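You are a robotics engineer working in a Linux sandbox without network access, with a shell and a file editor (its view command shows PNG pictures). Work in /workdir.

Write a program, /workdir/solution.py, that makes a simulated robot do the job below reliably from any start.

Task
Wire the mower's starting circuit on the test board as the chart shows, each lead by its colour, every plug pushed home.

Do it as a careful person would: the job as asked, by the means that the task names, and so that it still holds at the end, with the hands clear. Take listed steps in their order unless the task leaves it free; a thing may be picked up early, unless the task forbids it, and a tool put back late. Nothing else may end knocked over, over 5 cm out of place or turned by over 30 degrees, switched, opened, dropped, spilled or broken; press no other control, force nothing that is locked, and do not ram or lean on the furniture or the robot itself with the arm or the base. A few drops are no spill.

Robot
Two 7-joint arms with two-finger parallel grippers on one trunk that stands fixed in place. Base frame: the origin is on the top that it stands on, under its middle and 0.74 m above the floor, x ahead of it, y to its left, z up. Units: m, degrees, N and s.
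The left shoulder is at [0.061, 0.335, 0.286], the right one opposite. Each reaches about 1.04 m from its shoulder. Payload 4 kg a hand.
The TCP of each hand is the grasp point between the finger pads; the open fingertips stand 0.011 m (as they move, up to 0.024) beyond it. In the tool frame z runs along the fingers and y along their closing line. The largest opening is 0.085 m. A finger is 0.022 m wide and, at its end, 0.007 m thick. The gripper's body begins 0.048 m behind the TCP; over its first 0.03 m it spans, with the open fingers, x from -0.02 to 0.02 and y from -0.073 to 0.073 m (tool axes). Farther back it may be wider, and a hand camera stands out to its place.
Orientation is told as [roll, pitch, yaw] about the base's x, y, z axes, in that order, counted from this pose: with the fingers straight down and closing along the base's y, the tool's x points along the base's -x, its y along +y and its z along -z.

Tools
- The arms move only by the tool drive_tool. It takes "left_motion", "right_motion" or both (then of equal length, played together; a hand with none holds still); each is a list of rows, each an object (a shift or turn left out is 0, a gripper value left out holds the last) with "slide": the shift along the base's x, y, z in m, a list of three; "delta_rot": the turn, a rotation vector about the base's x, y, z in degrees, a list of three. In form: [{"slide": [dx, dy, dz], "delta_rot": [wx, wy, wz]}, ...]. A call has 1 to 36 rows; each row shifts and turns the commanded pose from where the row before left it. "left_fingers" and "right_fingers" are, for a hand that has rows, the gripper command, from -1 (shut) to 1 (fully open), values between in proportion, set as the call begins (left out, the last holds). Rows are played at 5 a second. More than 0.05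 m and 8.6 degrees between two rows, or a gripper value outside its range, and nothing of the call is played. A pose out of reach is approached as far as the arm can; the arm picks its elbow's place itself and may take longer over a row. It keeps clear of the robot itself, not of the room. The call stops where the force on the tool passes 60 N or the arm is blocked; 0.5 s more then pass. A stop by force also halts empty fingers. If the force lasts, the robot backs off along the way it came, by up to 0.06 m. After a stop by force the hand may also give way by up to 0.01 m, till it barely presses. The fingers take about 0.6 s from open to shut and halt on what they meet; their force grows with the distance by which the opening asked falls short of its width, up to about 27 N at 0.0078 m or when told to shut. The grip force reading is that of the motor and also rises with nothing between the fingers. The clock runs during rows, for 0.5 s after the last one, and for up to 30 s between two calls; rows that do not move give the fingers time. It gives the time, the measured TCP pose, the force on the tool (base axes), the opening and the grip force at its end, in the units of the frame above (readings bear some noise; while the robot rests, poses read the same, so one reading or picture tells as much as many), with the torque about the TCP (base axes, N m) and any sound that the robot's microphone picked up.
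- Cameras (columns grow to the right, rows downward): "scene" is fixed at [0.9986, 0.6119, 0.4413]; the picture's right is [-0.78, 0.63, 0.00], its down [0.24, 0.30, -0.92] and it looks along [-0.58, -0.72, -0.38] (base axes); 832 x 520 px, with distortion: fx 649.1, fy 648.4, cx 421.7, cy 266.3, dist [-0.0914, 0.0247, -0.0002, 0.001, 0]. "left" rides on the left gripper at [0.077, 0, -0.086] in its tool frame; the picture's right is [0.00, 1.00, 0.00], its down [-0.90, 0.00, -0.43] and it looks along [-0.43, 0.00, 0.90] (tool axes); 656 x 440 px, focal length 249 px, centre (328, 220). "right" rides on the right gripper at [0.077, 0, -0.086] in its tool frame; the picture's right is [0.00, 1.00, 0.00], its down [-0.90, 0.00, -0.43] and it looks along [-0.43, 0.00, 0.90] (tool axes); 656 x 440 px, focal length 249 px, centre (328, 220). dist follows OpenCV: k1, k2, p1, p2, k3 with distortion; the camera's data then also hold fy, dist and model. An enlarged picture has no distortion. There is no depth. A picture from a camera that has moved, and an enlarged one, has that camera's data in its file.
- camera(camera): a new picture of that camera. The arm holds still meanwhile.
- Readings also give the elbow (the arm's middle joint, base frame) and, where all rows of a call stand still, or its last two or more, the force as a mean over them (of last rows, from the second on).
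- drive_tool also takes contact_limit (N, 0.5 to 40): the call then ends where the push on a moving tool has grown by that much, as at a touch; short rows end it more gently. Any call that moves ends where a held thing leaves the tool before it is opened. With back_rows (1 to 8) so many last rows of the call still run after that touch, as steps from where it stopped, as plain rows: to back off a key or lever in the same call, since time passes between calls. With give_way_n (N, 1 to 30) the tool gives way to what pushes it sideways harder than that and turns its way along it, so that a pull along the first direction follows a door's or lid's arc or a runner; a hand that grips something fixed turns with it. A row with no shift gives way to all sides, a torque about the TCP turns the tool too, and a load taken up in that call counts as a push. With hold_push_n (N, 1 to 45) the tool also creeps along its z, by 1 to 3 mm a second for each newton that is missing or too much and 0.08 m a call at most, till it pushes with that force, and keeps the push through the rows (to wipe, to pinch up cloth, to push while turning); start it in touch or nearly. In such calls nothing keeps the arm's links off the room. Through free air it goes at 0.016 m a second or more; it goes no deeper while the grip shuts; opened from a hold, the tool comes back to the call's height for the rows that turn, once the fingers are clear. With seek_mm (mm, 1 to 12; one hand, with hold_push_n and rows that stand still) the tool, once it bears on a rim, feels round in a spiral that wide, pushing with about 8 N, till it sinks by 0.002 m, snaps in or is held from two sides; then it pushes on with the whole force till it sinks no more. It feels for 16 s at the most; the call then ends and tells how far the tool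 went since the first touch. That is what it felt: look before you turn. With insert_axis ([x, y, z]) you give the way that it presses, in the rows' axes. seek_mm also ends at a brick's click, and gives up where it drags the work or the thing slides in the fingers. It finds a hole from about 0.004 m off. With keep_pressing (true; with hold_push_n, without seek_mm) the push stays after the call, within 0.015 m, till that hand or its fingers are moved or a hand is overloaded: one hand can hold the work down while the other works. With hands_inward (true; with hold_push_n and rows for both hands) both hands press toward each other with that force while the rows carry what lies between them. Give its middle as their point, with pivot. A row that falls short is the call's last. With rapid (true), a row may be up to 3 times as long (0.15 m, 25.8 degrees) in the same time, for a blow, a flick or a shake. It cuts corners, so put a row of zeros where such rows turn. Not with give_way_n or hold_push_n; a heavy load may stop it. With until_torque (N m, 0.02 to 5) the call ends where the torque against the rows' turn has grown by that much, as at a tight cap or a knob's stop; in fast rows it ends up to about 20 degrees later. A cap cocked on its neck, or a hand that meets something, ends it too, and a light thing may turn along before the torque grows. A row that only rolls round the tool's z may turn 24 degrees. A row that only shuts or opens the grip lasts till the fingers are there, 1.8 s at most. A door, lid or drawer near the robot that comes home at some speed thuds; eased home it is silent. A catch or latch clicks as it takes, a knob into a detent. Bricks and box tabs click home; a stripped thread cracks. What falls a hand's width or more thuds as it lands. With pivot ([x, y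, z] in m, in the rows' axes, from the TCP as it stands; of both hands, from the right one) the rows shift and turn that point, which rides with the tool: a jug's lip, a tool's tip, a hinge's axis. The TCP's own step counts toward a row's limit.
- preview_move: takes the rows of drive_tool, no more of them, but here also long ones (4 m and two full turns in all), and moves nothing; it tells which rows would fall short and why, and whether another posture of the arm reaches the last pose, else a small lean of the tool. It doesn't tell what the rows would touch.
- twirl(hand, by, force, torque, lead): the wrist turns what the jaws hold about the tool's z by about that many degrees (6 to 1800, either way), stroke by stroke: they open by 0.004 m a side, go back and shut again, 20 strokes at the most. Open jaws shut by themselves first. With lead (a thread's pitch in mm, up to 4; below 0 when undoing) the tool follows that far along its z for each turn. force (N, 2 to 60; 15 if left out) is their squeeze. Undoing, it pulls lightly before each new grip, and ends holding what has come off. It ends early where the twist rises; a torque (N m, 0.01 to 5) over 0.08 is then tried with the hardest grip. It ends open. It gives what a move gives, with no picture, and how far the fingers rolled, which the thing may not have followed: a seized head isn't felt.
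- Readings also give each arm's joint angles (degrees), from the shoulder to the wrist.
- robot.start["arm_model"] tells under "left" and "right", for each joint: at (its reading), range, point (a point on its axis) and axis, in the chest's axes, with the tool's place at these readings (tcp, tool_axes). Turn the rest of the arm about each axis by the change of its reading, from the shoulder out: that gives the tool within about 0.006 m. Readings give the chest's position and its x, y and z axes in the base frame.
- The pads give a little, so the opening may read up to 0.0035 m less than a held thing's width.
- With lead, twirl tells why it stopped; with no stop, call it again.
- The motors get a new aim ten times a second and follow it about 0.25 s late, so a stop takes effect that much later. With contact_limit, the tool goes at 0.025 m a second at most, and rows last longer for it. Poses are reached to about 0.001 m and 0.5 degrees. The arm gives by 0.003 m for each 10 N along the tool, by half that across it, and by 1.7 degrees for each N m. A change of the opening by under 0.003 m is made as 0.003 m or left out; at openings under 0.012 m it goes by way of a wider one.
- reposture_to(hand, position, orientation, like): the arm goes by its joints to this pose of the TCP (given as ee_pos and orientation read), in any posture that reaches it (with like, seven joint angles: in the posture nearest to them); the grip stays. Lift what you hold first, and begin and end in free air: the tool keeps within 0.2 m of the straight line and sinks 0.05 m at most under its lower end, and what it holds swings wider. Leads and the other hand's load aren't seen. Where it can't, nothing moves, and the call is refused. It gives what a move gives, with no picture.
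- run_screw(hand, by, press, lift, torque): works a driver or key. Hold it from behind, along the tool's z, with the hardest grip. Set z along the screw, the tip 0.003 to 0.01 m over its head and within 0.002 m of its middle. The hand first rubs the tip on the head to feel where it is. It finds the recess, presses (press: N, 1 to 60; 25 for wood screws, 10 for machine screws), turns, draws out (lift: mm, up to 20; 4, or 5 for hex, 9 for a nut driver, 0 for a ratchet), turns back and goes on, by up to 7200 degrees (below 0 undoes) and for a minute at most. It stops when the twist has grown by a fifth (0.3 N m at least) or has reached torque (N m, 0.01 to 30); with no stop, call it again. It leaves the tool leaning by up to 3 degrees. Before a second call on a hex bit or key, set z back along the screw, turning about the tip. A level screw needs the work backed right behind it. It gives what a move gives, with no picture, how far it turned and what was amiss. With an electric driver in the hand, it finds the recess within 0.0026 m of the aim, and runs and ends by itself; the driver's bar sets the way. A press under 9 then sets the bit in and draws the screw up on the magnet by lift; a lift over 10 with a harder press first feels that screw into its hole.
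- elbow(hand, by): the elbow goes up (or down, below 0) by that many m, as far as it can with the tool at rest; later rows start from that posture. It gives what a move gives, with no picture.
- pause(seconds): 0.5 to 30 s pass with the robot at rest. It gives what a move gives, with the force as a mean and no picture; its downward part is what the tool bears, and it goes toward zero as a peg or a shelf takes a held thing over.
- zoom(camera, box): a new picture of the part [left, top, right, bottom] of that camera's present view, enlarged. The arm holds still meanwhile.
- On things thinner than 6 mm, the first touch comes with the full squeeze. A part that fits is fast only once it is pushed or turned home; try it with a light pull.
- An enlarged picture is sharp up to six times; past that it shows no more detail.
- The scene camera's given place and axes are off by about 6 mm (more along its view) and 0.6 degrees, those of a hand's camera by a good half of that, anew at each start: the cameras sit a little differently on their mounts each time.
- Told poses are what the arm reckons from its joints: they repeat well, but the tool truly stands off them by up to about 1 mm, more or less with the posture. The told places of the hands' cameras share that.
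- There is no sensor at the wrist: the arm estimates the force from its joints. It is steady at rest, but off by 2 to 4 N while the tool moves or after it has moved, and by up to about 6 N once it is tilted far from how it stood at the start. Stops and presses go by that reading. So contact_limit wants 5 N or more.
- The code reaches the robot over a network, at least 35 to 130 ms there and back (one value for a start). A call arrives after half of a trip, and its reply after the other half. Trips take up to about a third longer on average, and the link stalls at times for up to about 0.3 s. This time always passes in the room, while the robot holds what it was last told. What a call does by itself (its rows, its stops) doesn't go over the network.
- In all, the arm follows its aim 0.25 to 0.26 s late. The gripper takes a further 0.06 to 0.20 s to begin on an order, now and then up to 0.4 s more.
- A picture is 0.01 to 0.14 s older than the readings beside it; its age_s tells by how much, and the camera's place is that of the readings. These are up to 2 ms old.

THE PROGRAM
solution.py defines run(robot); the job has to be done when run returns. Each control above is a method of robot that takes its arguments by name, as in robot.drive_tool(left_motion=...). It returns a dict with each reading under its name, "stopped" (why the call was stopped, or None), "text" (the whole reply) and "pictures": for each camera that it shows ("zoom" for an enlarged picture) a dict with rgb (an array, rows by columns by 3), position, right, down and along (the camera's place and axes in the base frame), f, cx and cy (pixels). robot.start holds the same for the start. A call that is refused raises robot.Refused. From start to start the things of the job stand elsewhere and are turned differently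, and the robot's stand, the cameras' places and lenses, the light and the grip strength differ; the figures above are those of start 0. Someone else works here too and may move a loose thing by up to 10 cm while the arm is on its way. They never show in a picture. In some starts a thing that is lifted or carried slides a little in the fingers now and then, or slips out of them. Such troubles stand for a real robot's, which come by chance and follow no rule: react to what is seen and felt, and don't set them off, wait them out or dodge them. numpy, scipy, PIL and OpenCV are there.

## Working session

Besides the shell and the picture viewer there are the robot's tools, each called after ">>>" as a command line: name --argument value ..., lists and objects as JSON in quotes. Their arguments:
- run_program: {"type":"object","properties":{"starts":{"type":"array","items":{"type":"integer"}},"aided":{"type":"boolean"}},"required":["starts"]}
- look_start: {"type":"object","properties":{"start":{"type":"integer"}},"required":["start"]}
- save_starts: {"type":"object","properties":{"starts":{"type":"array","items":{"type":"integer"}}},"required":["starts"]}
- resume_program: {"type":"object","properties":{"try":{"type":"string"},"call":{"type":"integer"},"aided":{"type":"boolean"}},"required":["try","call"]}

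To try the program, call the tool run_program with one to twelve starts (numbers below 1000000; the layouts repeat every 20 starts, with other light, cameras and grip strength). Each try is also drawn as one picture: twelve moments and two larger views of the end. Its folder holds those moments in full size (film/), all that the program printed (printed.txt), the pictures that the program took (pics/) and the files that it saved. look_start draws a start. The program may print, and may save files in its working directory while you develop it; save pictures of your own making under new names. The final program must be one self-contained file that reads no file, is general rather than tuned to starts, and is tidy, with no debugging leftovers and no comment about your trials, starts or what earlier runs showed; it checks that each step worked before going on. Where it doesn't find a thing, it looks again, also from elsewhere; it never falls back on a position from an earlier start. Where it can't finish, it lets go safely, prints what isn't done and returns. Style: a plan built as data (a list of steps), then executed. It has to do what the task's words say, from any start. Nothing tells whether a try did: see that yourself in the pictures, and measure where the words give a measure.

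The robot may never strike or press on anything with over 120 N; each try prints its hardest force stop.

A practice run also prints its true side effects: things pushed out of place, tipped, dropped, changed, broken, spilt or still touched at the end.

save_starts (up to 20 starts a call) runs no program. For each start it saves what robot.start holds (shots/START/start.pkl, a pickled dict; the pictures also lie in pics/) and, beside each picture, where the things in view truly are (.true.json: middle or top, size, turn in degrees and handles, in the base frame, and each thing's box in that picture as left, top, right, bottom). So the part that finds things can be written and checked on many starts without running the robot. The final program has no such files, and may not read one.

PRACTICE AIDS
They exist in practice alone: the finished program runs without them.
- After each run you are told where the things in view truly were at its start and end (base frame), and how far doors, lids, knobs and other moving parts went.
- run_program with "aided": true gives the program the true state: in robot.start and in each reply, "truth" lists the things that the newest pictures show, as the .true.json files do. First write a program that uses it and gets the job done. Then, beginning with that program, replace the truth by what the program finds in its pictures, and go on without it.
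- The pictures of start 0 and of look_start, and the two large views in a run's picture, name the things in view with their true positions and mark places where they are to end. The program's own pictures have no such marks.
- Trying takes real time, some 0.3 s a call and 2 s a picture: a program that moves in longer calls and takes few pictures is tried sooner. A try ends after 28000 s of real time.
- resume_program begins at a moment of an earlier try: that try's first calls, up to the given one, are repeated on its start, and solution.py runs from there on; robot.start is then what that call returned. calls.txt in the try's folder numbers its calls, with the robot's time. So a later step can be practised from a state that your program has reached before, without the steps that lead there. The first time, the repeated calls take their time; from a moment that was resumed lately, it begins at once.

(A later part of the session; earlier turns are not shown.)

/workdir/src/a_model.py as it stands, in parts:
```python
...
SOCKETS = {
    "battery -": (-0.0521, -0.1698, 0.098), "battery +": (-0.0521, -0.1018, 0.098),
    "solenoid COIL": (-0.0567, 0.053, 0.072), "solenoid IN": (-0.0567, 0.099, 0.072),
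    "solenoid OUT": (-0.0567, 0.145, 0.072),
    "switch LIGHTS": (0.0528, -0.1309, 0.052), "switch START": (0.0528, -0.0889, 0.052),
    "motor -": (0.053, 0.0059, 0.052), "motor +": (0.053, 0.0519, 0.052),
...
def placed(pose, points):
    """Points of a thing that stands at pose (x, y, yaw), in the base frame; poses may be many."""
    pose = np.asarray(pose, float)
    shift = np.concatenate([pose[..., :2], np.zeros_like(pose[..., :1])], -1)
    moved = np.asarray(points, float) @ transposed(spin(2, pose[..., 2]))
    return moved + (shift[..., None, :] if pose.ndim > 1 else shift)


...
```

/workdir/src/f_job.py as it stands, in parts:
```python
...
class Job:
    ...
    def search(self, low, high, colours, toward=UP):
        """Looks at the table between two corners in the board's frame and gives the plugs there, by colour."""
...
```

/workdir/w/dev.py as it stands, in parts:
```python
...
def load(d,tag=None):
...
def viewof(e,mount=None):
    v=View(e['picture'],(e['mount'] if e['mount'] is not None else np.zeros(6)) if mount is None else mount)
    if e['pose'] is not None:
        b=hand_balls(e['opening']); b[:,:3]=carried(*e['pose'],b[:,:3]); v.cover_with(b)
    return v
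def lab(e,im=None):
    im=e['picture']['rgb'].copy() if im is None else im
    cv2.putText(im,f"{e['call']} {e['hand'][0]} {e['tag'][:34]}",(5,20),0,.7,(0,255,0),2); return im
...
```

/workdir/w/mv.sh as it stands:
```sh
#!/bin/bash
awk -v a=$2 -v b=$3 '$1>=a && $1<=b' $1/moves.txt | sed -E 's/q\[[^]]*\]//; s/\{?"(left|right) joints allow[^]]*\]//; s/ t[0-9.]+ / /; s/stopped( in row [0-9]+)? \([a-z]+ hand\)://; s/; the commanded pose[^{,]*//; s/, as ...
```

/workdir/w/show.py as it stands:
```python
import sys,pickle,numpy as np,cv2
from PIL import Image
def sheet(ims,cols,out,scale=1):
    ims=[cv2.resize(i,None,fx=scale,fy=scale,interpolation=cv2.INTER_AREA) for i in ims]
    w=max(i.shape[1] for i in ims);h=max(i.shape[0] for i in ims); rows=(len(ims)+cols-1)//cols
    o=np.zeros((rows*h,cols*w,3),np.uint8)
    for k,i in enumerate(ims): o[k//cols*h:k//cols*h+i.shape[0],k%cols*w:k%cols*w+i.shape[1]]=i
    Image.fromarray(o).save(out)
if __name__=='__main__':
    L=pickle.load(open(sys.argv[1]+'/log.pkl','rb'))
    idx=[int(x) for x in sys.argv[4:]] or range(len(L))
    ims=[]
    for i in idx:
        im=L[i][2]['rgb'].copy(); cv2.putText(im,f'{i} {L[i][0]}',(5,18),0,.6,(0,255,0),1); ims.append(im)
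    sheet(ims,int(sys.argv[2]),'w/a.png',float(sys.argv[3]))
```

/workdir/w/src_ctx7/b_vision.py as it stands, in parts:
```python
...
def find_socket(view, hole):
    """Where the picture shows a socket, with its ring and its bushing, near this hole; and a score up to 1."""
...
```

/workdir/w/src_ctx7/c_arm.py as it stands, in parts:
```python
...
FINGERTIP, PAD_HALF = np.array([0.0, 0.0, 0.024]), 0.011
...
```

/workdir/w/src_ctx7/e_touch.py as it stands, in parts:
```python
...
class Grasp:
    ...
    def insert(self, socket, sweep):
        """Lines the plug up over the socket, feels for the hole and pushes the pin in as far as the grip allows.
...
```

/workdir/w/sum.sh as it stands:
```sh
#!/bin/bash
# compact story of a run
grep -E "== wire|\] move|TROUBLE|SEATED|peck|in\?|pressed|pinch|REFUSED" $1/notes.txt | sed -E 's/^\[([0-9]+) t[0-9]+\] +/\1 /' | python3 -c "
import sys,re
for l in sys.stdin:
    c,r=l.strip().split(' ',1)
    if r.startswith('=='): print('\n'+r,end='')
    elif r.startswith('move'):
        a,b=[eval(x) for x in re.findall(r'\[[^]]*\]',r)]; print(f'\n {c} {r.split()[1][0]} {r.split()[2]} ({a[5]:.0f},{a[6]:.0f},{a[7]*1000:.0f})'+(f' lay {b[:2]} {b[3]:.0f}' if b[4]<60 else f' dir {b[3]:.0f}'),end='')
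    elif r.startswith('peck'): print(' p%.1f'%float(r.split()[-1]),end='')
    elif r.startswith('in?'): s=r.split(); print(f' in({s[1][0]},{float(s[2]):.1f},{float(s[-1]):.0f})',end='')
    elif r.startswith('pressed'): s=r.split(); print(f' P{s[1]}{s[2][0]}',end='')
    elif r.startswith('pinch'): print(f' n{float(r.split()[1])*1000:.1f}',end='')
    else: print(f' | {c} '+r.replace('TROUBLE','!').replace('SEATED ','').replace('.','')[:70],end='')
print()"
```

```bash
cd /workdir; w/mv.sh runs/023_start402 355 380 220; grep -E "^\[(36|37)[0-9] " runs/023_start402/notes.txt | cut -c1-200
```

```text
355 drive right [0.2609, -0.4666, 0.0822] [0.1, 53.5, -104.9] F[0.8, -3.4, 1.1] op 0.0115 31.8    }
356 drive right [0.2609, -0.4667, 0.0823] [0.1, 53.4, -104.9] F[0.5, -3.6, 1.0] op 0.0223 0.0    }
357 drive right [0.2635, -0.4563, 0.1041] [0.0, 53.4, -104.9] F[-2.2, -5.7, -4.6] op 0.0223 0.1    }
358 drive right [0.263, -0.4565, 0.1048] [-0.1, 53.4, -105.0] F[-2.2, -5.5, -5.7] op 0.0223 0.1    }
359 drive right [0.264, -0.4562, 0.105] [-0.1, 53.3, -105.0] F[-3.0, -5.4, -6.4] op 0.022 0.0    }
360 drive right [0.2643, -0.4561, 0.1055] [0.3, 53.6, -104.7] F[-0.9, -5.1, -2.0] op 0.0068 31.3    }
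361 drive right [0.2637, -0.4558, 0.1067] [0.1, 53.4, -104.8] F[-1.9, -4.9, -5.9] op 0.0216 0.1    }
362 drive right [0.2504, -0.5106, 0.2079] [0.3, 53.5, -104.7] F[1.3, -3.3, -1.6] op 0.022 0.0    , 'heard': 'pop'}
364 repos right [0.2574, -0.4945, 0.2388] [-38.6, 7.3, -140.8] F[-0.6, -2.7, 0.0] op 0.022 0.4  [ 0.  0. -0. -0.  0. -0. -0.]  
365 repos right [0.305, -0.4968, 0.3024] [0.0, -29.8, -179.7] F[-1.6, 0.2, 0.2] op 0.022 0.1  [-2.  1. -4. -0.  1.  1. -2.]  {'heard': 'thud, thud, thud'}
371 repos right [0.3562, -0.4298, 0.273] [-1.3, -37.1, -159.4] F[-2.4, -0.1, 2.5] op 0.022 0.2  [-0.  0. -1.  0.  0.  0. -0.]  
372 repos right [0.3862, -0.346, 0.2509] [0.2, -45.0, -139.9] F[-3.9, -0.5, 1.7] op 0.022 0.0  [-0. -0.  0.  0. -0. -0.  0.]  
374 repos right [0.345, -0.5142, 0.2856] [0.2, -29.9, 139.9] F[-0.5, -0.9, 1.1] op 0.022 0.1  [ 1.  0.  1. -0. -0.  0.  1.]  
376 repos right [0.2777, -0.4924, 0.2101] [0.0, -30.1, 105.0] F[1.5, -2.6, 1.5] op 0.022 0.1  [-1.  0. -1. -0.  0. -0. -1.]  
377 drive right [0.2744, -0.4771, 0.1245] [0.0, -30.2, 105.1] F[0.0, -2.1, 2.7] op 0.022 0.1    }
378 drive right [0.2704, -0.4639, 0.0979] [-0.2, -29.7, 105.2] F[0.7, -3.4, 2.5] op 0.022 0.0    }
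379 drive right [0.2704, -0.464, 0.0981] [-0.2, -29.7, 105.2] F[0.7, -3.4, 2.4] op 0.022 0.0    }
380 drive right [0.2654, -0.4462, 0.1088] [-0.2, -29.7, 105.2] F[0.2, -3.3, 1.3] op 0.022 0.1    }
[360 t619]    pinch 0.0068
[363 t626] SEATED motor + [-19. -63. 109.]
[366 t635] inspect solenoid COIL 0.62 [ 0.5  0.3 -0.6] socket 0.16 true [-0.  1.  0.]
[367 t635] inspect switch START 0.69 [ 0.2 -0.2 -0.4] socket 0.22 true [-0.  0.  0.]
[368 t635] inspect battery + 0.67 [ 0.6  0.1 -1.4] socket 0.26 true [-0.  0.  0.]
[369 t635] inspect solenoid IN 0.62 [-0.   0.  -0.8] socket 0.15 true [0. 1. 0.]
[370 t635] inspect motor + 0.3 [ 0.4 -0.2 -3.9] socket 0.78 true [ 116.  136. -797.]
[373 t640] inspect motor + 0.18 [ 0.1  0.  -1.9] socket 0.78 true [ 116.  136. -797.]
[375 t643] inspect motor + 0.29 [ 0.1 -0.2 -1.9] socket 0.79 true [ 116.  136. -797.]
[375 t643] move right 0.1 [0.266, -0.447, 0.081, 285.0, 90.0, 60.0, 0.0, 0.0] [0.266, -0.447, 0.081, 285.0, 90.0, 60.0, 0.0, 0.0]
```

```bash
cd /workdir; cat w/dev.py | head -80; ls runs/023_start402 runs/023_start402/film | head -60
```

```text
import sys,glob,pickle,time,os; sys.path.insert(0,'/workdir/w')
exec(''.join(open(f).read() for f in sorted(glob.glob('/workdir/src/*.py'))))
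def note(*a): print(*[_fmt(x) for x in a])
from show import sheet
def load(d,tag=None):
    out=[]
    with open(d+'/log.pkl','rb') as f:
        while True:
            try: e=pickle.load(f)
            except EOFError: break
            if tag and tag not in e['tag']: continue
            e['picture']['rgb']=cv2.imdecode(e['picture']['rgb'],1); out.append(e)
    return out
def viewof(e,mount=None):
    v=View(e['picture'],(e['mount'] if e['mount'] is not None else np.zeros(6)) if mount is None else mount)
    if e['pose'] is not None:
        b=hand_balls(e['opening']); b[:,:3]=carried(*e['pose'],b[:,:3]); v.cover_with(b)
    return v
def lab(e,im=None):
    im=e['picture']['rgb'].copy() if im is None else im
    cv2.putText(im,f"{e['call']} {e['hand'][0]} {e['tag'][:34]}",(5,20),0,.7,(0,255,0),2); return im
def draw(im,v,m,u,col=(0,255,0),r=20):
    for p in PlugImage(v,'red',Plug(0,m,u)).edges(m[None],u[None])[0][0]: cv2.circle(im,(int((p[0]-.5)*16),int((p[1]-.5)*16)),r,col,-1,cv2.LINE_AA,4)
if __name__=='__main__':
    # dev.py run cols scale [tag | call numbers]
    L=load(sys.argv[1]); a=sys.argv[4:]
    if a and a[0].isdigit(): L=[e for e in L if str(e['call']) in a]
    elif a: L=[e for e in L if any(x in e['tag'] for x in a)]
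    sheet([lab(e) for e in L],int(sys.argv[2]),'/workdir/w/a.png',float(sys.argv[3]))
runs/023_start402:
calls.txt
film
film.png
log.pkl
moves.txt
notes.txt
pics
printed.txt
solution.py
state_0.pkl
state_108.pkl
state_13.pkl
state_158.pkl
state_2.pkl
state_205.pkl
state_216.pkl
state_258.pkl
state_286.pkl
state_30.pkl
state_363.pkl
state_385.pkl
state_419.pkl
state_44.pkl
state_453.pkl
state_497.pkl
state_533.pkl
state_568.pkl
state_612.pkl
state_67.pkl
state_9.pkl

runs/023_start402/film:
00_0s.png
01_34s.png
02_75s.png
03_133s.png
04_186s.png
05_266s.png
06_373s.png
07_521s.png
08_679s.png
09_844s.png
10_988s.png
11_1148s.png
```

```bash
cd /workdir; python3 - <<'E'
import sys; sys.path.insert(0,'w')
from dev import *
L=load('runs/023_start402'); print([(e['call'],e['tag'][:20]) for e in L if 315<e['call']<376])
E
python3 w/dev.py runs/023_start402 2 1 343 344 363 366; grep -l "heard': 'pop" runs/0[12]*/moves.txt | while read f; do echo $f; grep "pop" $f | cut -c1-110; done
```

```text
[(316, 'search/locate'), (317, 'search/locate'), (318, 'search/locate'), (322, 'search/locate'), (323, 'search/locate'), (324, 'search/locate'), (329, 'look_closely'), (331, 'look_closely'), (336, 'measure'), (345, 'measure'), (346, 'sight_hole/enter'), (352, 'measure'), (363, 'dev_seated/advance'), (366, 'inspect/wire'), (367, 'inspect/wire'), (368, 'inspect/wire'), (369, 'inspect/wire'), (370, 'inspect/wire'), (373, 'inspect/wire'), (375, 'inspect/wire')]
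runs/014_start14/moves.txt
299 t498.6 drive right [0.1396, -0.6053, 0.1644] [0.1, 41.0, -159.0] F[-0.2, 0.0, 0.7] op 0.0122 28.4 q[-108.9
runs/017_start201/moves.txt
1343 t2397.6 drive right [0.3664, -0.2894, 0.1673] [0.2, 53.2, -74.8] F[1.7, -2.0, -3.3] op 0.012 27.8 q[-29.8
runs/017_start204/moves.txt
192 t382.7 drive right [0.3679, -0.0653, 0.1382] [0.1, 66.9, -60.3] F[-3.2, 0.5, -0.2] op 0.0119 22.7 q[-1.4, 
348 t672.0 drive left [0.4646, -0.1665, 0.1203] [-0.4, 59.9, 90.0] F[0.1, 0.6, 1.7] op 0.0119 23.3 q[27.2, 50.
733 t1402.9 drive left [0.4474, -0.0577, 0.1228] [-0.1, 52.7, -150.0] F[3.1, 0.4, 1.3] op 0.0116 22.5 q[72.4, 
runs/017_start205/moves.txt
945 t1683.1 drive right [0.1788, -0.6597, 0.1675] [-0.1, -48.8, -150.0] F[-1.5, -0.8, -3.9] op 0.012 29.9 q[-3
1108 t1968.2 drive right [0.1591, -0.6671, 0.1584] [-0.4, -29.8, 164.7] F[2.1, 3.7, -5.5] op 0.0029 26.1 q[-56
runs/017_start206/moves.txt
676 t1151.5 drive right [0.1788, -0.5906, 0.1668] [-0.1, 53.2, 29.8] F[-1.5, 0.9, -3.6] op 0.0119 33.6 q[-19.3
832 t1437.9 drive right [0.1714, -0.3852, 0.1415] [-0.3, -48.9, -135.2] F[-0.9, 0.6, -4.8] op 0.0119 33.1 q[-1
1528 t2666.0 drive left [0.1718, -0.3396, 0.1349] [0.0, 75.0, 45.1] F[2.0, -0.5, 0.4] op 0.0119 32.6 q[51.9, 6
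runs/017_start207/moves.txt
580 t1103.7 drive left [0.1758, -0.3425, 0.1372] [-0.5, 66.7, 29.3] F[-1.9, 1.7, -2.0] op 0.012 28.5 q[53.6, 6
runs/017_start208/moves.txt
135 t287.8 drive right [0.1463, -0.4628, 0.1428] [0.0, -41.9, 60.1] F[-0.4, 1.0, 0.1] op 0.0121 41.9 q[-92.4, 
296 t554.7 drive right [0.2766, -0.5709, 0.1102] [0.1, -48.7, -119.8] F[1.3, 1.1, -0.4] op 0.0 33.5 q[-3.4, 37
439 t832.1 drive right [0.1809, -0.6069, 0.166] [-0.7, 53.1, -15.3] F[1.2, 0.2, 0.1] op 0.0121 42.1 q[-29.0, 4
500 t934.4 drive right [0.153, -0.4098, 0.1286] [1.1, -52.5, 74.2] F[-2.9, -4.0, 3.4] op 0.0024 37.0 q[-82.7, 
688 t1339.7 drive right [0.1795, -0.5957, 0.1688] [0.2, -41.9, -164.9] F[1.4, 0.8, 0.7] op 0.0117 41.9 q[-54.1
778 t1511.7 drive right [0.1805, -0.6064, 0.165] [0.3, 59.9, -14.7] F[0.6, 0.8, 0.8] op 0.0121 42.1 q[-42.9, 4
1006 t1971.4 drive left [0.171, -0.3397, 0.138] [0.1, 67.1, 45.0] F[-0.5, -1.8, 0.6] op 0.0121 41.5 q[53.3, 59
runs/017_start209/moves.txt
418 t774.5 drive right [0.1503, -0.465, 0.1438] [-0.2, -41.7, 75.3] F[-0.9, -2.5, -3.5] op 0.0115 44.5 q[-82.1
517 t972.3 drive right [0.2809, -0.5726, 0.1197] [-0.3, 59.9, 44.8] F[2.3, 0.6, -2.4] op 0.012 44.9 q[10.2, 49
682 t1252.3 drive right [0.1659, -0.3958, 0.1309] [0.2, -44.5, -149.7] F[8.2, 5.0, -0.8] op 0.0024 45.1 q[9.4,
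728 t1335.7 drive right [0.1794, -0.5906, 0.1684] [0.4, -48.6, -150.1] F[0.1, 1.1, -3.0] op 0.012 44.9 q[-22.4
816 t1496.0 drive right [0.1606, -0.6099, 0.1578] [0.3, -49.0, 74.8] F[2.6, -2.4, 1.9] op 0.0024 45.2 q[-84.6,
1049 t1956.5 drive left [0.1511, -0.3547, 0.1332] [0.6, -45.6, -150.6] F[-9.0, -8.6, 4.6] op 0.0019 45.2 q[62.
1337 t2472.8 drive left [0.1606, -0.3336, 0.1392] [-0.3, 60.0, 74.8] F[0.3, -4.9, 0.6] op 0.012 44.6 q[81.5, 4
1499 t2786.8 drive right [0.276, -0.4764, 0.1236] [0.0, -41.9, -120.1] F[1.0, -0.2, -2.6] op 0.0115 44.6 q[7.7
runs/017_start210/moves.txt
1044 t1740.5 drive right [0.1819, -0.6628, 0.1651] [0.0, 59.8, 15.0] F[1.9, -2.0, 0.5] op 0.012 24.5 q[-31.0, 
runs/017_start212/moves.txt
367 t659.3 drive left [0.3664, -0.0809, 0.1666] [-0.1, 53.2, 74.7] F[-0.5, 0.0, -2.7] op 0.012 36.5 q[20.1, 36
738 t1258.4 drive left [0.4515, 0.0383, 0.1204] [0.5, 52.7, -134.9] F[0.3, -2.7, -0.9] op 0.0116 40.9 q[67.0, 
860 t1489.8 drive left [0.3608, 0.1654, 0.1415] [-0.1, -49.0, -104.9] F[0.7, -0.9, -0.6] op 0.012 41.0 q[-12.0
runs/017_start214/moves.txt
710 t1178.6 drive right [0.181, -0.5956, 0.1643] [0.2, 67.0, 15.3] F[0.1, 1.3, -0.5] op 0.012 22.3 q[-10.8, 48
runs/017_start215/moves.txt
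291 t572.5 drive left [0.1717, -0.3314, 0.1388] [0.0, 59.9, 45.2] F[-4.7, -1.4, -1.6] op 0.012 37.0 q[54.2, 55
598 t1118.0 drive right [0.1504, -0.5188, 0.1683] [0.2, -48.5, 60.3] F[-1.5, 1.6, -0.1] op 0.0117 36.7 q[-93.7
792 t1476.7 drive right [0.151, -0.5187, 0.1677] [-0.1, -48.9, 60.0] F[-1.5, 0.6, -1.5] op 0.012 36.9 q[-94.0,
runs/019_start304/moves.txt
503 t845.2 drive left [0.4473, -0.0531, 0.1227] [0.0, -41.9, 15.0] F[0.5, -0.4, 0.6] op 0.0119 41.1 q[67.4, 41
runs/019_start305/moves.txt
430 t758.0 drive left [0.1713, -0.3386, 0.1345] [0.5, 75.0, 45.4] F[-1.0, 0.0, -1.9] op 0.0116 42.6 q[51.7, 64
runs/022_start310/moves.txt
473 t845.1 drive right [0.1819, -0.6626, 0.1666] [-0.4, 68.7, 15.2] F[-1.2, 1.4, -1.9] op 0.0115 23.3 q[-30.2,
560 t982.5 drive right [0.2877, -0.498, 0.1226] [-0.4, 62.5, -15.3] F[-2.1, 1.0, -1.3] op 0.0115 23.6 q[-12.7,
runs/023_start402/moves.txt
362 t626.0 drive right [0.2504, -0.5106, 0.2079] [0.3, 53.5, -104.7] F[1.3, -3.3, -1.6] op 0.022 0.0 q[-89.1, 
runs/023_start407/moves.txt
466 t841.3 drive right [0.1835, -0.6695, 0.1632] [0.5, 67.1, 0.5] F[-2.9, -1.3, 3.6] op 0.0119 33.3 q[-27.8, 5
runs/023_start408/moves.txt
217 t456.6 drive right [0.1459, -0.4647, 0.1408] [-0.4, 53.1, -120.2] F[2.0, 0.9, -4.3] op 0.0119 33.8 q[-114.
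runs/023_start409/moves.txt
691 t1142.4 drive right [0.2855, -0.4936, 0.1233] [-0.1, -42.1, -180.0] F[1.5, 0.7, 0.2] op 0.0116 36.9 q[-20.
runs/023_start412/moves.txt
347 t620.6 drive left [0.4601, 0.0322, 0.1203] [0.3, 53.1, -104.8] F[-0.2, -0.5, -0.1] op 0.0116 41.9 q[66.3, 
```

View /workdir/w/a.png

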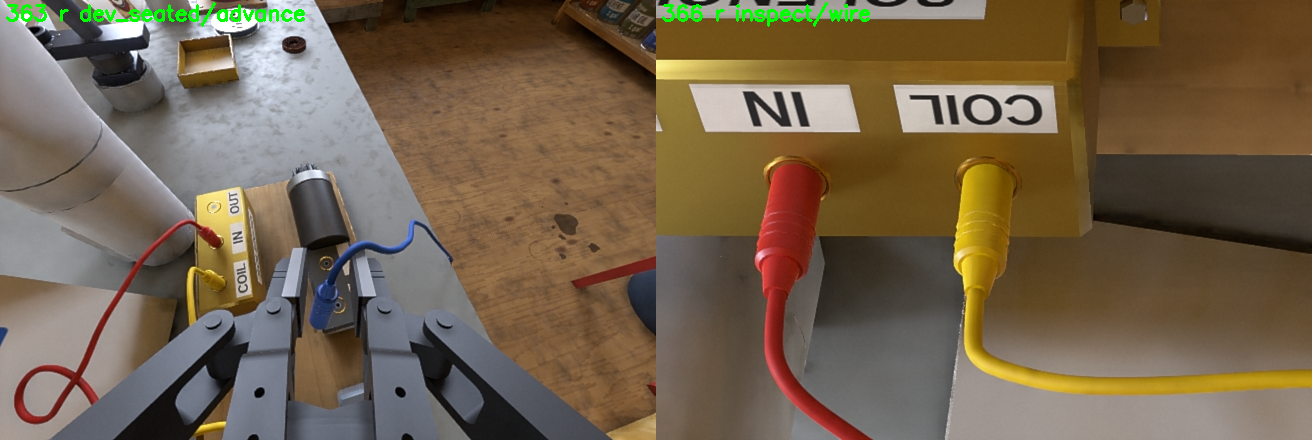

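```bash
cd /workdir; grep -E "^\[(2[5-9][0-9]|3[0-2][0-9]) " runs/023_start402/notes.txt | cut -c1-200 | grep -v load; python3 w/dev.py runs/023_start402 2 1 260 264 288 289 290 316
```

```text
[250 t443]    pressed 32 snap [-1.4 -2.   4.3]
[254 t448]    settle mm [-0.3319 -1.0963 -0.3041]
[255 t450]    pinch 0.0068
[258 t455] SEATED solenoid IN [0. 1. 0.]
[258 t455] took 307 s real
[258 t455] == wire the blue lead
[263 t459]    found blue TRUE 0.82 0.86 0.67 [0.164, 0.215, 0.006] -13 1.3
[264 t459]    found blue TRUE 0.8 0.85 0.67 [0.15, 0.169, 0.006] -16 1
[264 t459]    option motor + True 1.3 inf None
[264 t459]    option motor + True 4.5 inf None
[264 t459]    option solenoid OUT True 16.1 1.9 left
[264 t459]    option motor + False 1.3 1.5 right
[264 t459] move right 1.5 [0.362, -0.33, 0.006, -16.0, -4.0, -25.0, 0.0, 0.0] [0.373, -0.519, 0.006, -106.0, 0.0, -25.0, 0.0, 0.0]
[270 t477] close [0.77, 0.77] 0.67 [ 1.4757 -0.3005 -0.0452]
[270 t477]    lying 0.67 err(along,y,w) [ 0.7 -0.1 -0.3] tilt 89.7 true tilt 90 yaw 73.0 z 0.006
[272 t482]    gap mm -0.6021
[275 t486]    prior 0.67 err(along,y,w) [-0.1  0.3  0.1] tilt 89.7 true tilt 90 yaw 73.0 z 0.046
[275 t486]    held 0.97 err(along,y,w) [-0.9  0.5  1.4] tilt 89.5 true tilt 90 yaw 73.0 z 0.046
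[290 t508]    found blue TRUE 0.72 0.79 0.67 [0.167, -0.017, 0.006] -118 0.9
[297 t513]    found blue TRUE 0.79 0.82 0.67 [0.167, -0.017, 0.006] -119 0.5
[324 t560]    option motor + True 1 0.8 right
[324 t560] move right 0.8 [0.38, -0.516, 0.006, -119.0, -2.0, 37.0, 180.0, 0.0] [0.266, -0.447, 0.074, -105.0, 90.0, 37.0, 180.0, 0.0]
```

View /workdir/w/a.png

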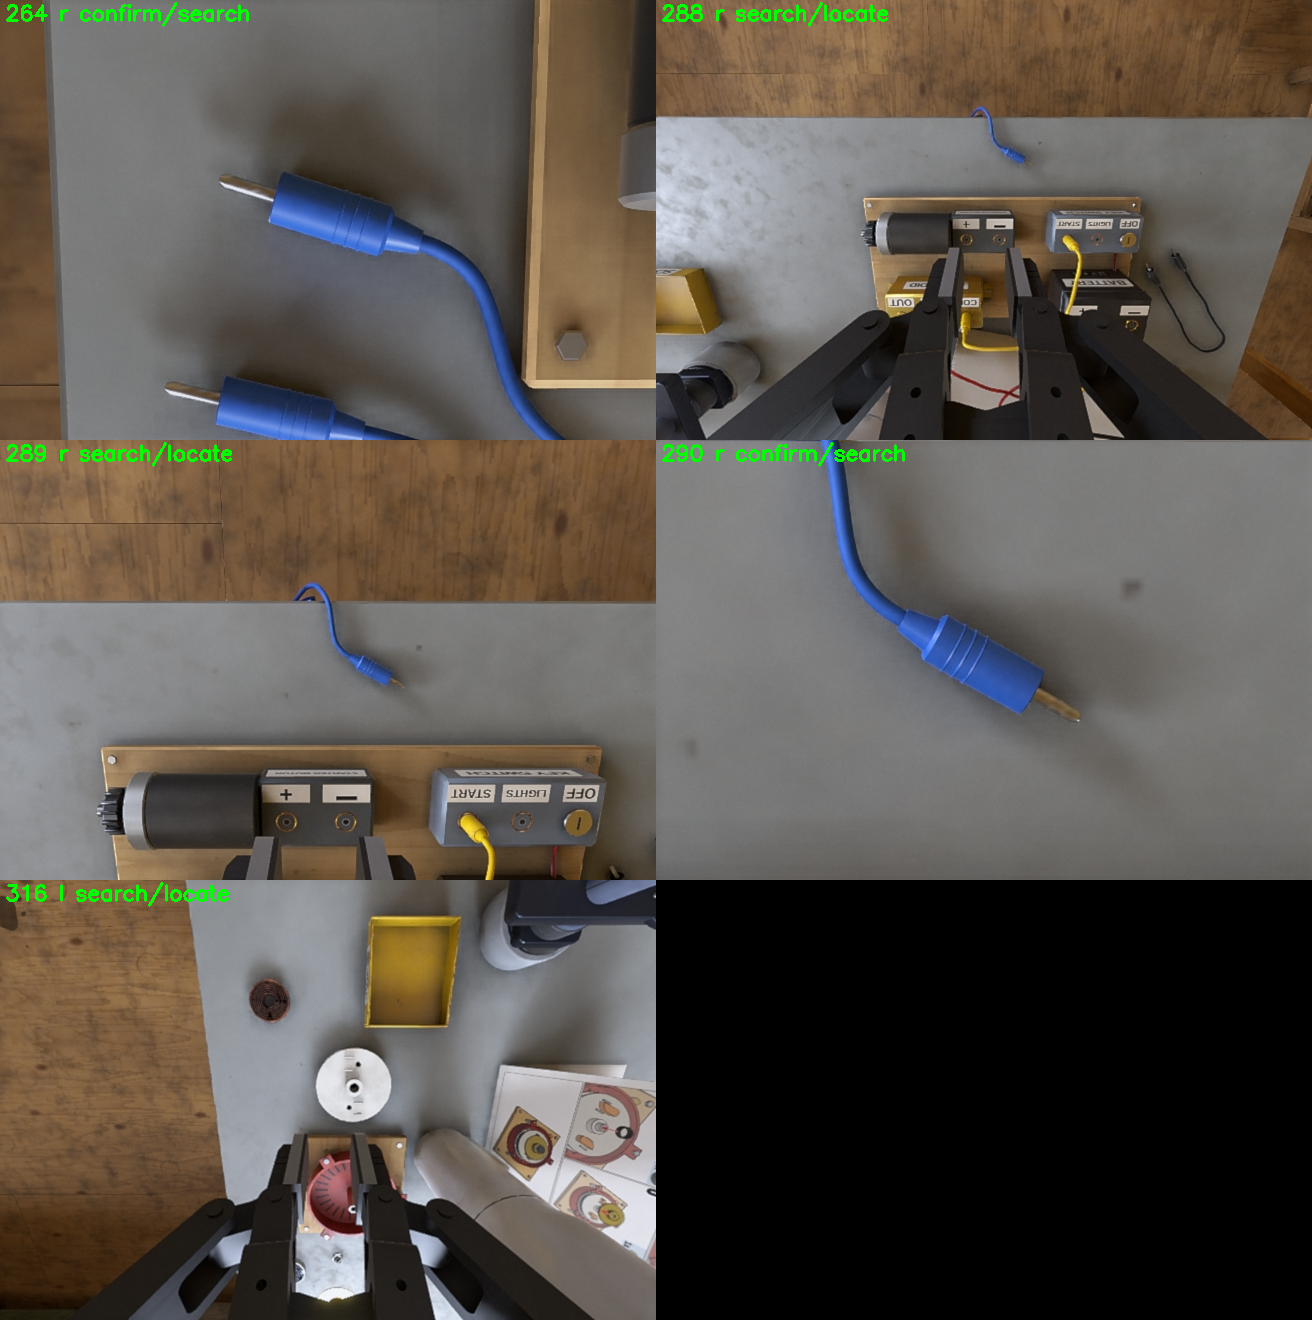

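```bash
cd /workdir; python3 - <<'E'
import glob,re
for f in sorted(glob.glob('runs/019*/notes.txt')+glob.glob('runs/02*/notes.txt')):
    opts=[];out=[]
    for l in open(f):
        m=re.search(r'option (.*) (True|False) (\S+) (\S+) ',l)
        if m: opts.append((float(m[3])+float(m[4])+(m[2]=='False'),m[2][0],float(m[3])))
        elif '] move' in l and opts:
            b=min(opts)
            if any(o[2]>0 for o in opts): out.append(f"{b[0]:.1f}{b[1]}")
            opts=[]
        elif 'TROUBLE' in l: opts=[]
    print(f[5:17],' '.join(out))
E
grep -h -B12 "SEATED" runs/019*/notes.txt runs/02*/notes.txt | grep -E "pressed|SEATED" | awk '/pressed/{s=$5} /SEATED/{print s, $NF}' | sort | uniq -c
```

```text
019_start304 5.8T 3.7T 4.2T 4.9T
019_start305 20.0T 2.6T 7.3T 10.0T
019_start306 14.6T 1.4T 5.4T 1.3T
019_start310 10.0T 2.7T 6.0T 3.4F 1.2T
021_start310 1.2T
022_start310 1.2T
023_start400 4.3T 3.1T 1.8T 2.2T
023_start401 6.8T 2.6T 1.8T 3.9T
023_start402 10.2T 2.5T 3.8F 1.8T
023_start403 5.0T 3.1T 1.3T 2.2T
023_start407 9.5T 2.0T 7.8F 7.6T 1.3T 2.9T
023_start408 9.8T
023_start409 11.1T 2.8T 8.4F 6.0T 1.5T 2.5T
023_start412 4.7T 3.7T 3.2T 5.1T 4.6T
      1 - 101.]
      1 - 4.]
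     82 snap 0.]
      4 snap 1.]
      1 snap 109.]
      1 snap 3.]
```

```bash
cd /workdir; grep -B14 -E "SEATED.* 3\.\]" runs/019*/notes.txt runs/02*/notes.txt | cut -c1-170; w/sum.sh runs/019_start310; w/sum.sh runs/020_start310;
```

```text
runs/019_start310/notes.txt-[459 t819]       load [0. 0. 0.] [0. 0. 0.] 0.0115
runs/019_start310/notes.txt-[460 t822]       load [ 1.   1.6 11.8] [ 0.4 -0.1 -3.5] 0.0115
runs/019_start310/notes.txt-[461 t824]       load [-0.2  0.9 17. ] [ 0.3  0.3 -7.8] 0.0115
runs/019_start310/notes.txt-[462 t826]    pressed 22 - [-1.2 -0.4  2.7]
runs/019_start310/notes.txt-[463 t826]    prior 0.96 err(along,y,w) [ 5.   0.  -1.3] tilt 0.4 true tilt 0 yaw 60.0 z 0.112
runs/019_start310/notes.txt-[463 t826]    held 0.97 err(along,y,w) [ 3.3 -0.1 -2.7] tilt 1.2 true tilt 0 yaw 60.0 z 0.112
runs/019_start310/notes.txt-[463 t826]    in? True 14.63 [-1.7808 -0.5948] 1.21
runs/019_start310/notes.txt-[466 t832]    settle mm [-0.2441 -0.1804 -0.326 ]
runs/019_start310/notes.txt-[467 t834]    pinch 0.0065
runs/019_start310/notes.txt-[467 t834]       load [0. 0. 0.] [0. 0. 0.] 0.0065
runs/019_start310/notes.txt-[468 t836]       load [ 1.3  0.9 18.9] [-0.4 -0.4 -0.9] 0.0065
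runs/019_start310/notes.txt-[469 t838]       load [-1.5  1.4 26.4] [-0.6  0.  -3.9] 0.0072
runs/019_start310/notes.txt-[470 t840]       load [-1.1  1.2 26.5] [-1.2  0.  -6.9] 0.0077
runs/019_start310/notes.txt-[471 t843]    pressed 32 snap [-1.5  1.9  4.2]
runs/019_start310/notes.txt:[474 t849] SEATED battery - [-0.  1.  3.]

== wire the yellow lead
 76 r 2.5 (15,180,0) dir -15 p5.0 in(T,5.3,1) P22s | 111 solenoid COIL [0 1 0]
 116 r 3.2 (-25,0,0) lay [0.393, -0.539] -21
 144 r 1.4 (15,180,0) dir 15 p6.5 in(T,6.4,1) P22s | 176 switch START [ 0 -0  0]
== wire the red lead
 183 r 1.2 (30,180,0) dir 15 p7.8 in(T,8.3,0) P22s | 215 battery + [-0  0  0]
 220 r 2.8 (15,180,0) dir -30 p3.3 in(T,2.6,0) p4.0 in(T,2.5,1) p8.2 in(T,8.0,0) P10- in(T,8.2,0) n7.7 P32s | 274 solenoid IN [0 1 0]
== wire the blue lead
 280 l 3.2 (41,0,0) dir 15 p5.1 in(T,5.1,0) P22s | 315 solenoid OUT [1 1 0]
 320 l 3.5 (15,180,7) dir 60 p1.3 p0.4 p-1.5 p3.3 in(T,3.3,1) P10- in(T,6.8,0) n7.9 P32s | 378 motor + [0 0 0]
== wire the black lead
 386 r 1.5 (0,180,0) lay [0.373, -0.539] 74
 434 r 1 (23,180,0) dir 15 p8.4 in(T,8.9,0) P22- in(T,14.6,1) n6.5 P32s | 474 battery - [-0  1  3]
 487 r 0.8 (23,180,0) dir 0 p6.7 in(T,7.0,1) P22s | 518 motor - [0 0 0]
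grep: runs/020_start310/notes.txt: No such file or directory
```

```bash
cd /workdir; grep -h "inspect " runs/019*/notes.txt runs/02*/notes.txt | grep -v == | sed -E 's/^\[[^]]*\] inspect //' | python3 -c "
import sys,re,numpy as np
R=[]
for l in sys.stdin:
    m=re.match(r'(\w+ \S+) (\S+) \[(.*?)\] socket (\S+) true \[(.*)\]',l)
    if not m: continue
    f=np.array(m[3].split(),float); t=np.array(m[5].split(),float)
    if np.abs(t[:2]).max()<3: R.append((m[1],float(m[2]),f[2],t[2]))
import collections
for n in sorted({r[0] for r in R}):
    print(n,' '.join(f'{r[2]:.1f}'+(f'(T{r[3]:.0f} s{r[1]})' if r[3]>1.5 else '')+('?' if r[1]<.38 else '') for r in R if r[0]==n))
"; grep -E "^\[(46|47)[0-9] " runs/023_start401/notes.txt | cut -c1-150; w/mv.sh runs/023_start401 462 474
```

```text
battery + 1.3 0.4 1.1 -0.6 -0.8 0.1 1.7 3.1 0.1 2.3 -1.4 0.7 -0.8 -0.1 -0.5 1.5
battery - 0.7 0.5 -2.2 2.2(T4 s0.52) 0.9(T4 s0.49) -0.7(T4 s0.41) -0.4 -0.7 -1.2 0.5? -0.5? -0.7 0.8 -1.0 -0.5 -0.1
motor + 2.5 1.7 1.2 0.9 0.3 0.8 0.8 0.9 0.4 2.2 3.5 0.5 0.2 -0.2 4.9
motor - 1.5 0.9 -2.3 -1.2 -1.5 -3.0 -1.0 -0.5 -3.9 0.3(T4 s0.58) -0.5? -0.2 -0.8 0.0 -1.5 -3.7
solenoid COIL 1.3 0.7 0.2 -0.6 -0.8 -0.2 -0.4 -0.3 -0.6 0.6 -0.6 -0.2 -1.4 -1.3 -1.0 0.5
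solenoid IN 2.1 1.0 0.4 0.2 -0.6 -0.1 0.0 0.2 -0.4 0.4 -0.8 0.0 0.2 0.0 -0.2 0.2
solenoid OUT 1.8 1.8 -0.5 -0.3 -0.2 -0.7 -0.4 -0.2 -0.4 0.1 0.2 -0.6 0.2 -0.1 0.1
switch START 2.0 1.4 0.9 -0.7 -0.7 -0.0 -0.3 -0.3 0.3 2.5 -0.4 1.1 -0.6 0.7 0.2 -0.3
[460 t786]       load [-2.4  2.1 24.8] [ 0.6 -1.1 -1.3] 0.0064
[461 t788]       load [-2.6  1.  28.8] [-0.6 -1.5 -4.5] 0.0072
[462 t789]       load [-2.6  1.4 31. ] [-0.7 -1.7 -5.4] 0.0072
[463 t791]       load [-2.8 -0.2 31. ] [-2.1 -1.5 -5.9] 0.0072
[464 t792]       load [-2.7  0.9 32. ] [-2.1 -1.6 -5.9] 0.0072
[465 t793]       load [-1.1 -0.7 31.3] [-2.5 -1.4 -6. ] 0.0072
[466 t797]    pressed 32 - [ 1.4 -2.   2.7]
[470 t802]    settle mm [0.9033 0.2824 0.1159]
[471 t803]    pinch 0.0075
[474 t809] SEATED motor - [0. 0. 4.]
[474 t809] took 294 s real
[474 t809] == inspect the plugs
462 drive left [0.4738, -0.0901, 0.1043] [-2.0, 53.9, 28.5] F[-4.1, -0.8, 30.2] op 0.0072 22.8    }
463 drive left [0.4724, -0.0899, 0.1038] [-2.1, 54.0, 28.3] F[-4.3, -2.4, 30.2] op 0.0072 22.5    }
464 drive left [0.4724, -0.09, 0.1038] [-2.1, 54.0, 28.3] F[-4.2, -1.3, 31.2] op 0.0072 22.4    }
465 drive left [0.472, -0.0898, 0.1037] [-2.3, 53.9, 28.3] F[-2.6, -2.9, 30.5] op 0.0072 22.3    }
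466 drive left [0.4716, -0.0891, 0.1049] [-0.5, 53.2, 29.9] F[-0.1, -4.2, 1.9] op 0.0072 22.8    }
467 drive left [0.4714, -0.0885, 0.1038] [-0.5, 53.2, 29.9] F[-1.1, -1.8, -1.6] op 0.022 0.1    }
468 drive left [0.4752, -0.088, 0.1052] [-0.5, 53.2, 30.0] F[-1.6, -1.9, -1.0] op 0.022 0.1    }
469 drive left [0.4737, -0.0882, 0.1052] [-0.5, 53.2, 29.9] F[-1.0, -1.8, -0.8] op 0.022 0.1    }
470 drive left [0.4753, -0.0878, 0.1053] [-0.5, 53.2, 30.0] F[-1.6, -2.6, -0.6] op 0.022 0.1    }
471 drive left [0.4745, -0.0883, 0.1064] [-0.5, 53.3, 29.9] F[-1.1, -2.2, 1.6] op 0.0075 23.0    }
472 drive left [0.4745, -0.0881, 0.1056] [-0.1, 52.9, 30.2] F[-0.8, -2.3, -0.2] op 0.0224 0.1    }
473 drive left [0.5205, -0.0598, 0.2064] [-0.1, 52.8, 30.2] F[0.2, -1.0, -1.9] op 0.0224 0.1    }
```

```bash
cd /workdir; python3 - <<'E'
import sys; sys.path.insert(0,'w')
from dev import *
ims=[]
for d,a,b in (('runs/023_start401',430,476),('runs/019_start310',445,476)):
    L=[e for e in load(d) if a<e['call']<b]; print([(e['call'],e['tag'][:20]) for e in L])
    ims+=[lab(e) for e in L if any(t in e['tag'] for t in ('sight','is_in','dev_seated'))][-3:]
sheet(ims,3,'w/a.png',.9)
E
```

```text
[(439, 'measure'), (440, 'sight_hole/enter'), (447, 'measure'), (474, 'dev_seated/advance')]
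[(446, 'measure'), (455, 'measure'), (456, 'sight_hole/insert'), (459, 'measure'), (463, 'measure'), (474, 'dev_seated/advance')]
```

View /workdir/w/a.png

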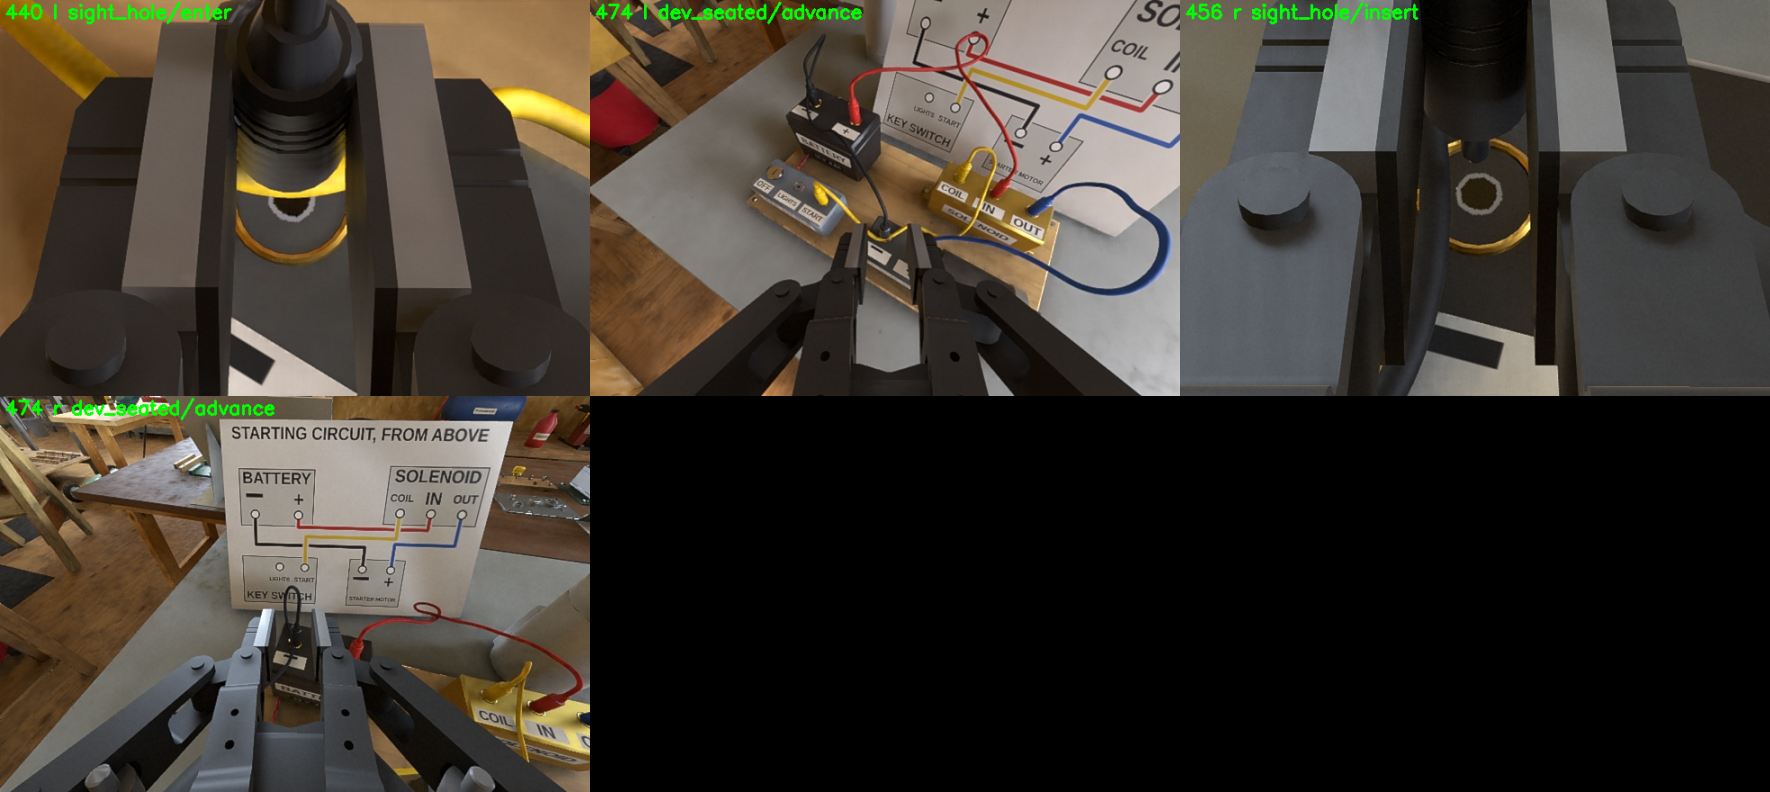

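```bash
cd /workdir; cat > w/isin.py <<'E'
import sys; sys.path.insert(0,'w')
from dev import *
import re
for d in sorted(glob.glob(sys.argv[1])):
    if not os.path.exists(d+'/log.pkl'): continue
    out=[]
    for e in load(d,'is_in'):
        v=viewof(e); S={n:placed(e['board'],p) for n,p in SOCKETS.items()}
        tip=e['pose'][0]+e['pose'][1]@FINGERTIP
        n=min(S,key=lambda n:np.linalg.norm((S[n]-tip)[:2])); h=S[n]
        T=[t for t in e['truth'] or [] if t['name'].endswith(' plug')]
        t=min(T,key=lambda t:np.linalg.norm(np.array(t['centre'])-tip)) if T else None
        seen,s=find_socket(v,h)
        # darkness of the hole against its bushing
        out.append(f"{s:.2f}"+(f"[{e['call']} tilt {t.get('tilt')} z{1000*(t['centre'][2]-h[2]-.011):.0f}]" if t and (t.get('tilt',0)>5 or s>.5) else ''))
    print(d[5:],' '.join(out))
E
python3 w/isin.py 'runs/02*'
```

```text
021_start310 
022_start310 
023_start400 
023_start401 
023_start402 
023_start403 
023_start407 
023_start408 
023_start409 
023_start412 
```

```bash
cd /workdir; python3 - <<'E'
import re
s=open('w/isin.py').read()
s=s.replace("for e in load(d,'is_in'):","calls=[int(x) for x in re.findall(r'\\[(\\d+) t\\d+\\] +in\\?',open(d+'/notes.txt').read())]\n    for e in [e for e in load(d) if e['call'] in calls]:")
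open('w/isin.py','w').write(s)
E
python3 w/isin.py 'runs/02*'; grep -E "^\[(49|5[0-5])[0-9] " runs/023_start409/notes.txt | grep -E "held|prior|peck|socket|in\?" | cut -c1-150
```

```text
021_start310 0.25 0.18
022_start310 0.29 0.36 0.16 0.41
023_start400 0.17 0.25[158 tilt 6 z11] 0.18 0.53[268 tilt 2 z7] 0.23 0.23 0.26 0.24
023_start401 0.20 0.22 0.38 0.59[269 tilt 0 z6] 0.27 0.29 0.26 0.23
023_start402 0.25 0.22 0.32 0.28 0.22
023_start403 0.16 0.18 0.45 0.50[266 tilt 1 z6] 0.30 0.33 0.30 0.22
023_start407 0.40 0.36 0.21 0.25 0.38 0.28 0.25 0.24 0.22
023_start408 0.32 0.23
023_start409 0.19 0.25 0.18 0.33 0.33 0.31 0.71[543 tilt 28 z11] 0.28 0.57[737 tilt 2 z7] 0.20
023_start412 0.19 0.21 0.19 0.19 0.24 0.56[401 tilt 1 z8] 0.20 0.44 0.22
[492 t838]    prior 0.56 err(along,y,w) [ 0.3  2.2 -2.4] tilt 89.8 true tilt 90 yaw 90.0 z 0.046
[492 t838]    held 0.7 err(along,y,w) [ 0.9  2.4 -1.3] tilt 89.8 true tilt 90 yaw 90.0 z 0.046
[501 t850]    prior 0.56 err(along,y,w) [ 1.1  1.  -1.2] tilt 0.2 true tilt 4 yaw 105.0 z 0.136
[501 t850]    held 0.91 err(along,y,w) [3.3 1.3 2.6] tilt 12.2 true tilt 4 yaw 105.0 z 0.136
[502 t850] socket 0.79 [ 0.4759 -0.0674 -0.1702]
[504 t856] peck [0. 0. 0.] depth 3.181
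[512 t867]    prior 0.91 err(along,y,w) [3.  0.1 4.3] tilt 0.4 true tilt 16 yaw 105.0 z 0.13
[512 t867]    held 0.89 err(along,y,w) [ 1.7 -0.4  3.2] tilt 6.2 true tilt 16 yaw 105.0 z 0.13
[514 t871] peck [0. 0. 0.] depth 2.167
[520 t880]    prior 0.89 err(along,y,w) [2.4 0.5 3.3] tilt 0.2 true tilt 12 yaw 105.0 z 0.129
[520 t880]    held 0.86 err(along,y,w) [3.5 0.5 6.8] tilt 5.6 true tilt 12 yaw 105.0 z 0.129
[522 t884] peck [-1.5455 -0.4141  0.    ] depth 2.308
[530 t896]    prior 0.89 err(along,y,w) [2.4 0.1 4.5] tilt 0.1 true tilt 16 yaw 106.0 z 0.129
[530 t896]    held 0.86 err(along,y,w) [6.6 0.1 8.2] tilt 9.3 true tilt 16 yaw 106.0 z 0.129
[534 t902] peck [1.5455 0.4141 0.    ] depth 3.149
[543 t914]    prior 0.89 err(along,y,w) [ 3.7 -0.4  7. ] tilt 0.4 true tilt 28 yaw 106.0 z 0.12
[543 t914]    held 0.9 err(along,y,w) [ 7.6 -0.4 11. ] tilt 5.7 true tilt 28 yaw 106.0 z 0.12
[543 t914]    in? True 9.16 5.715
```

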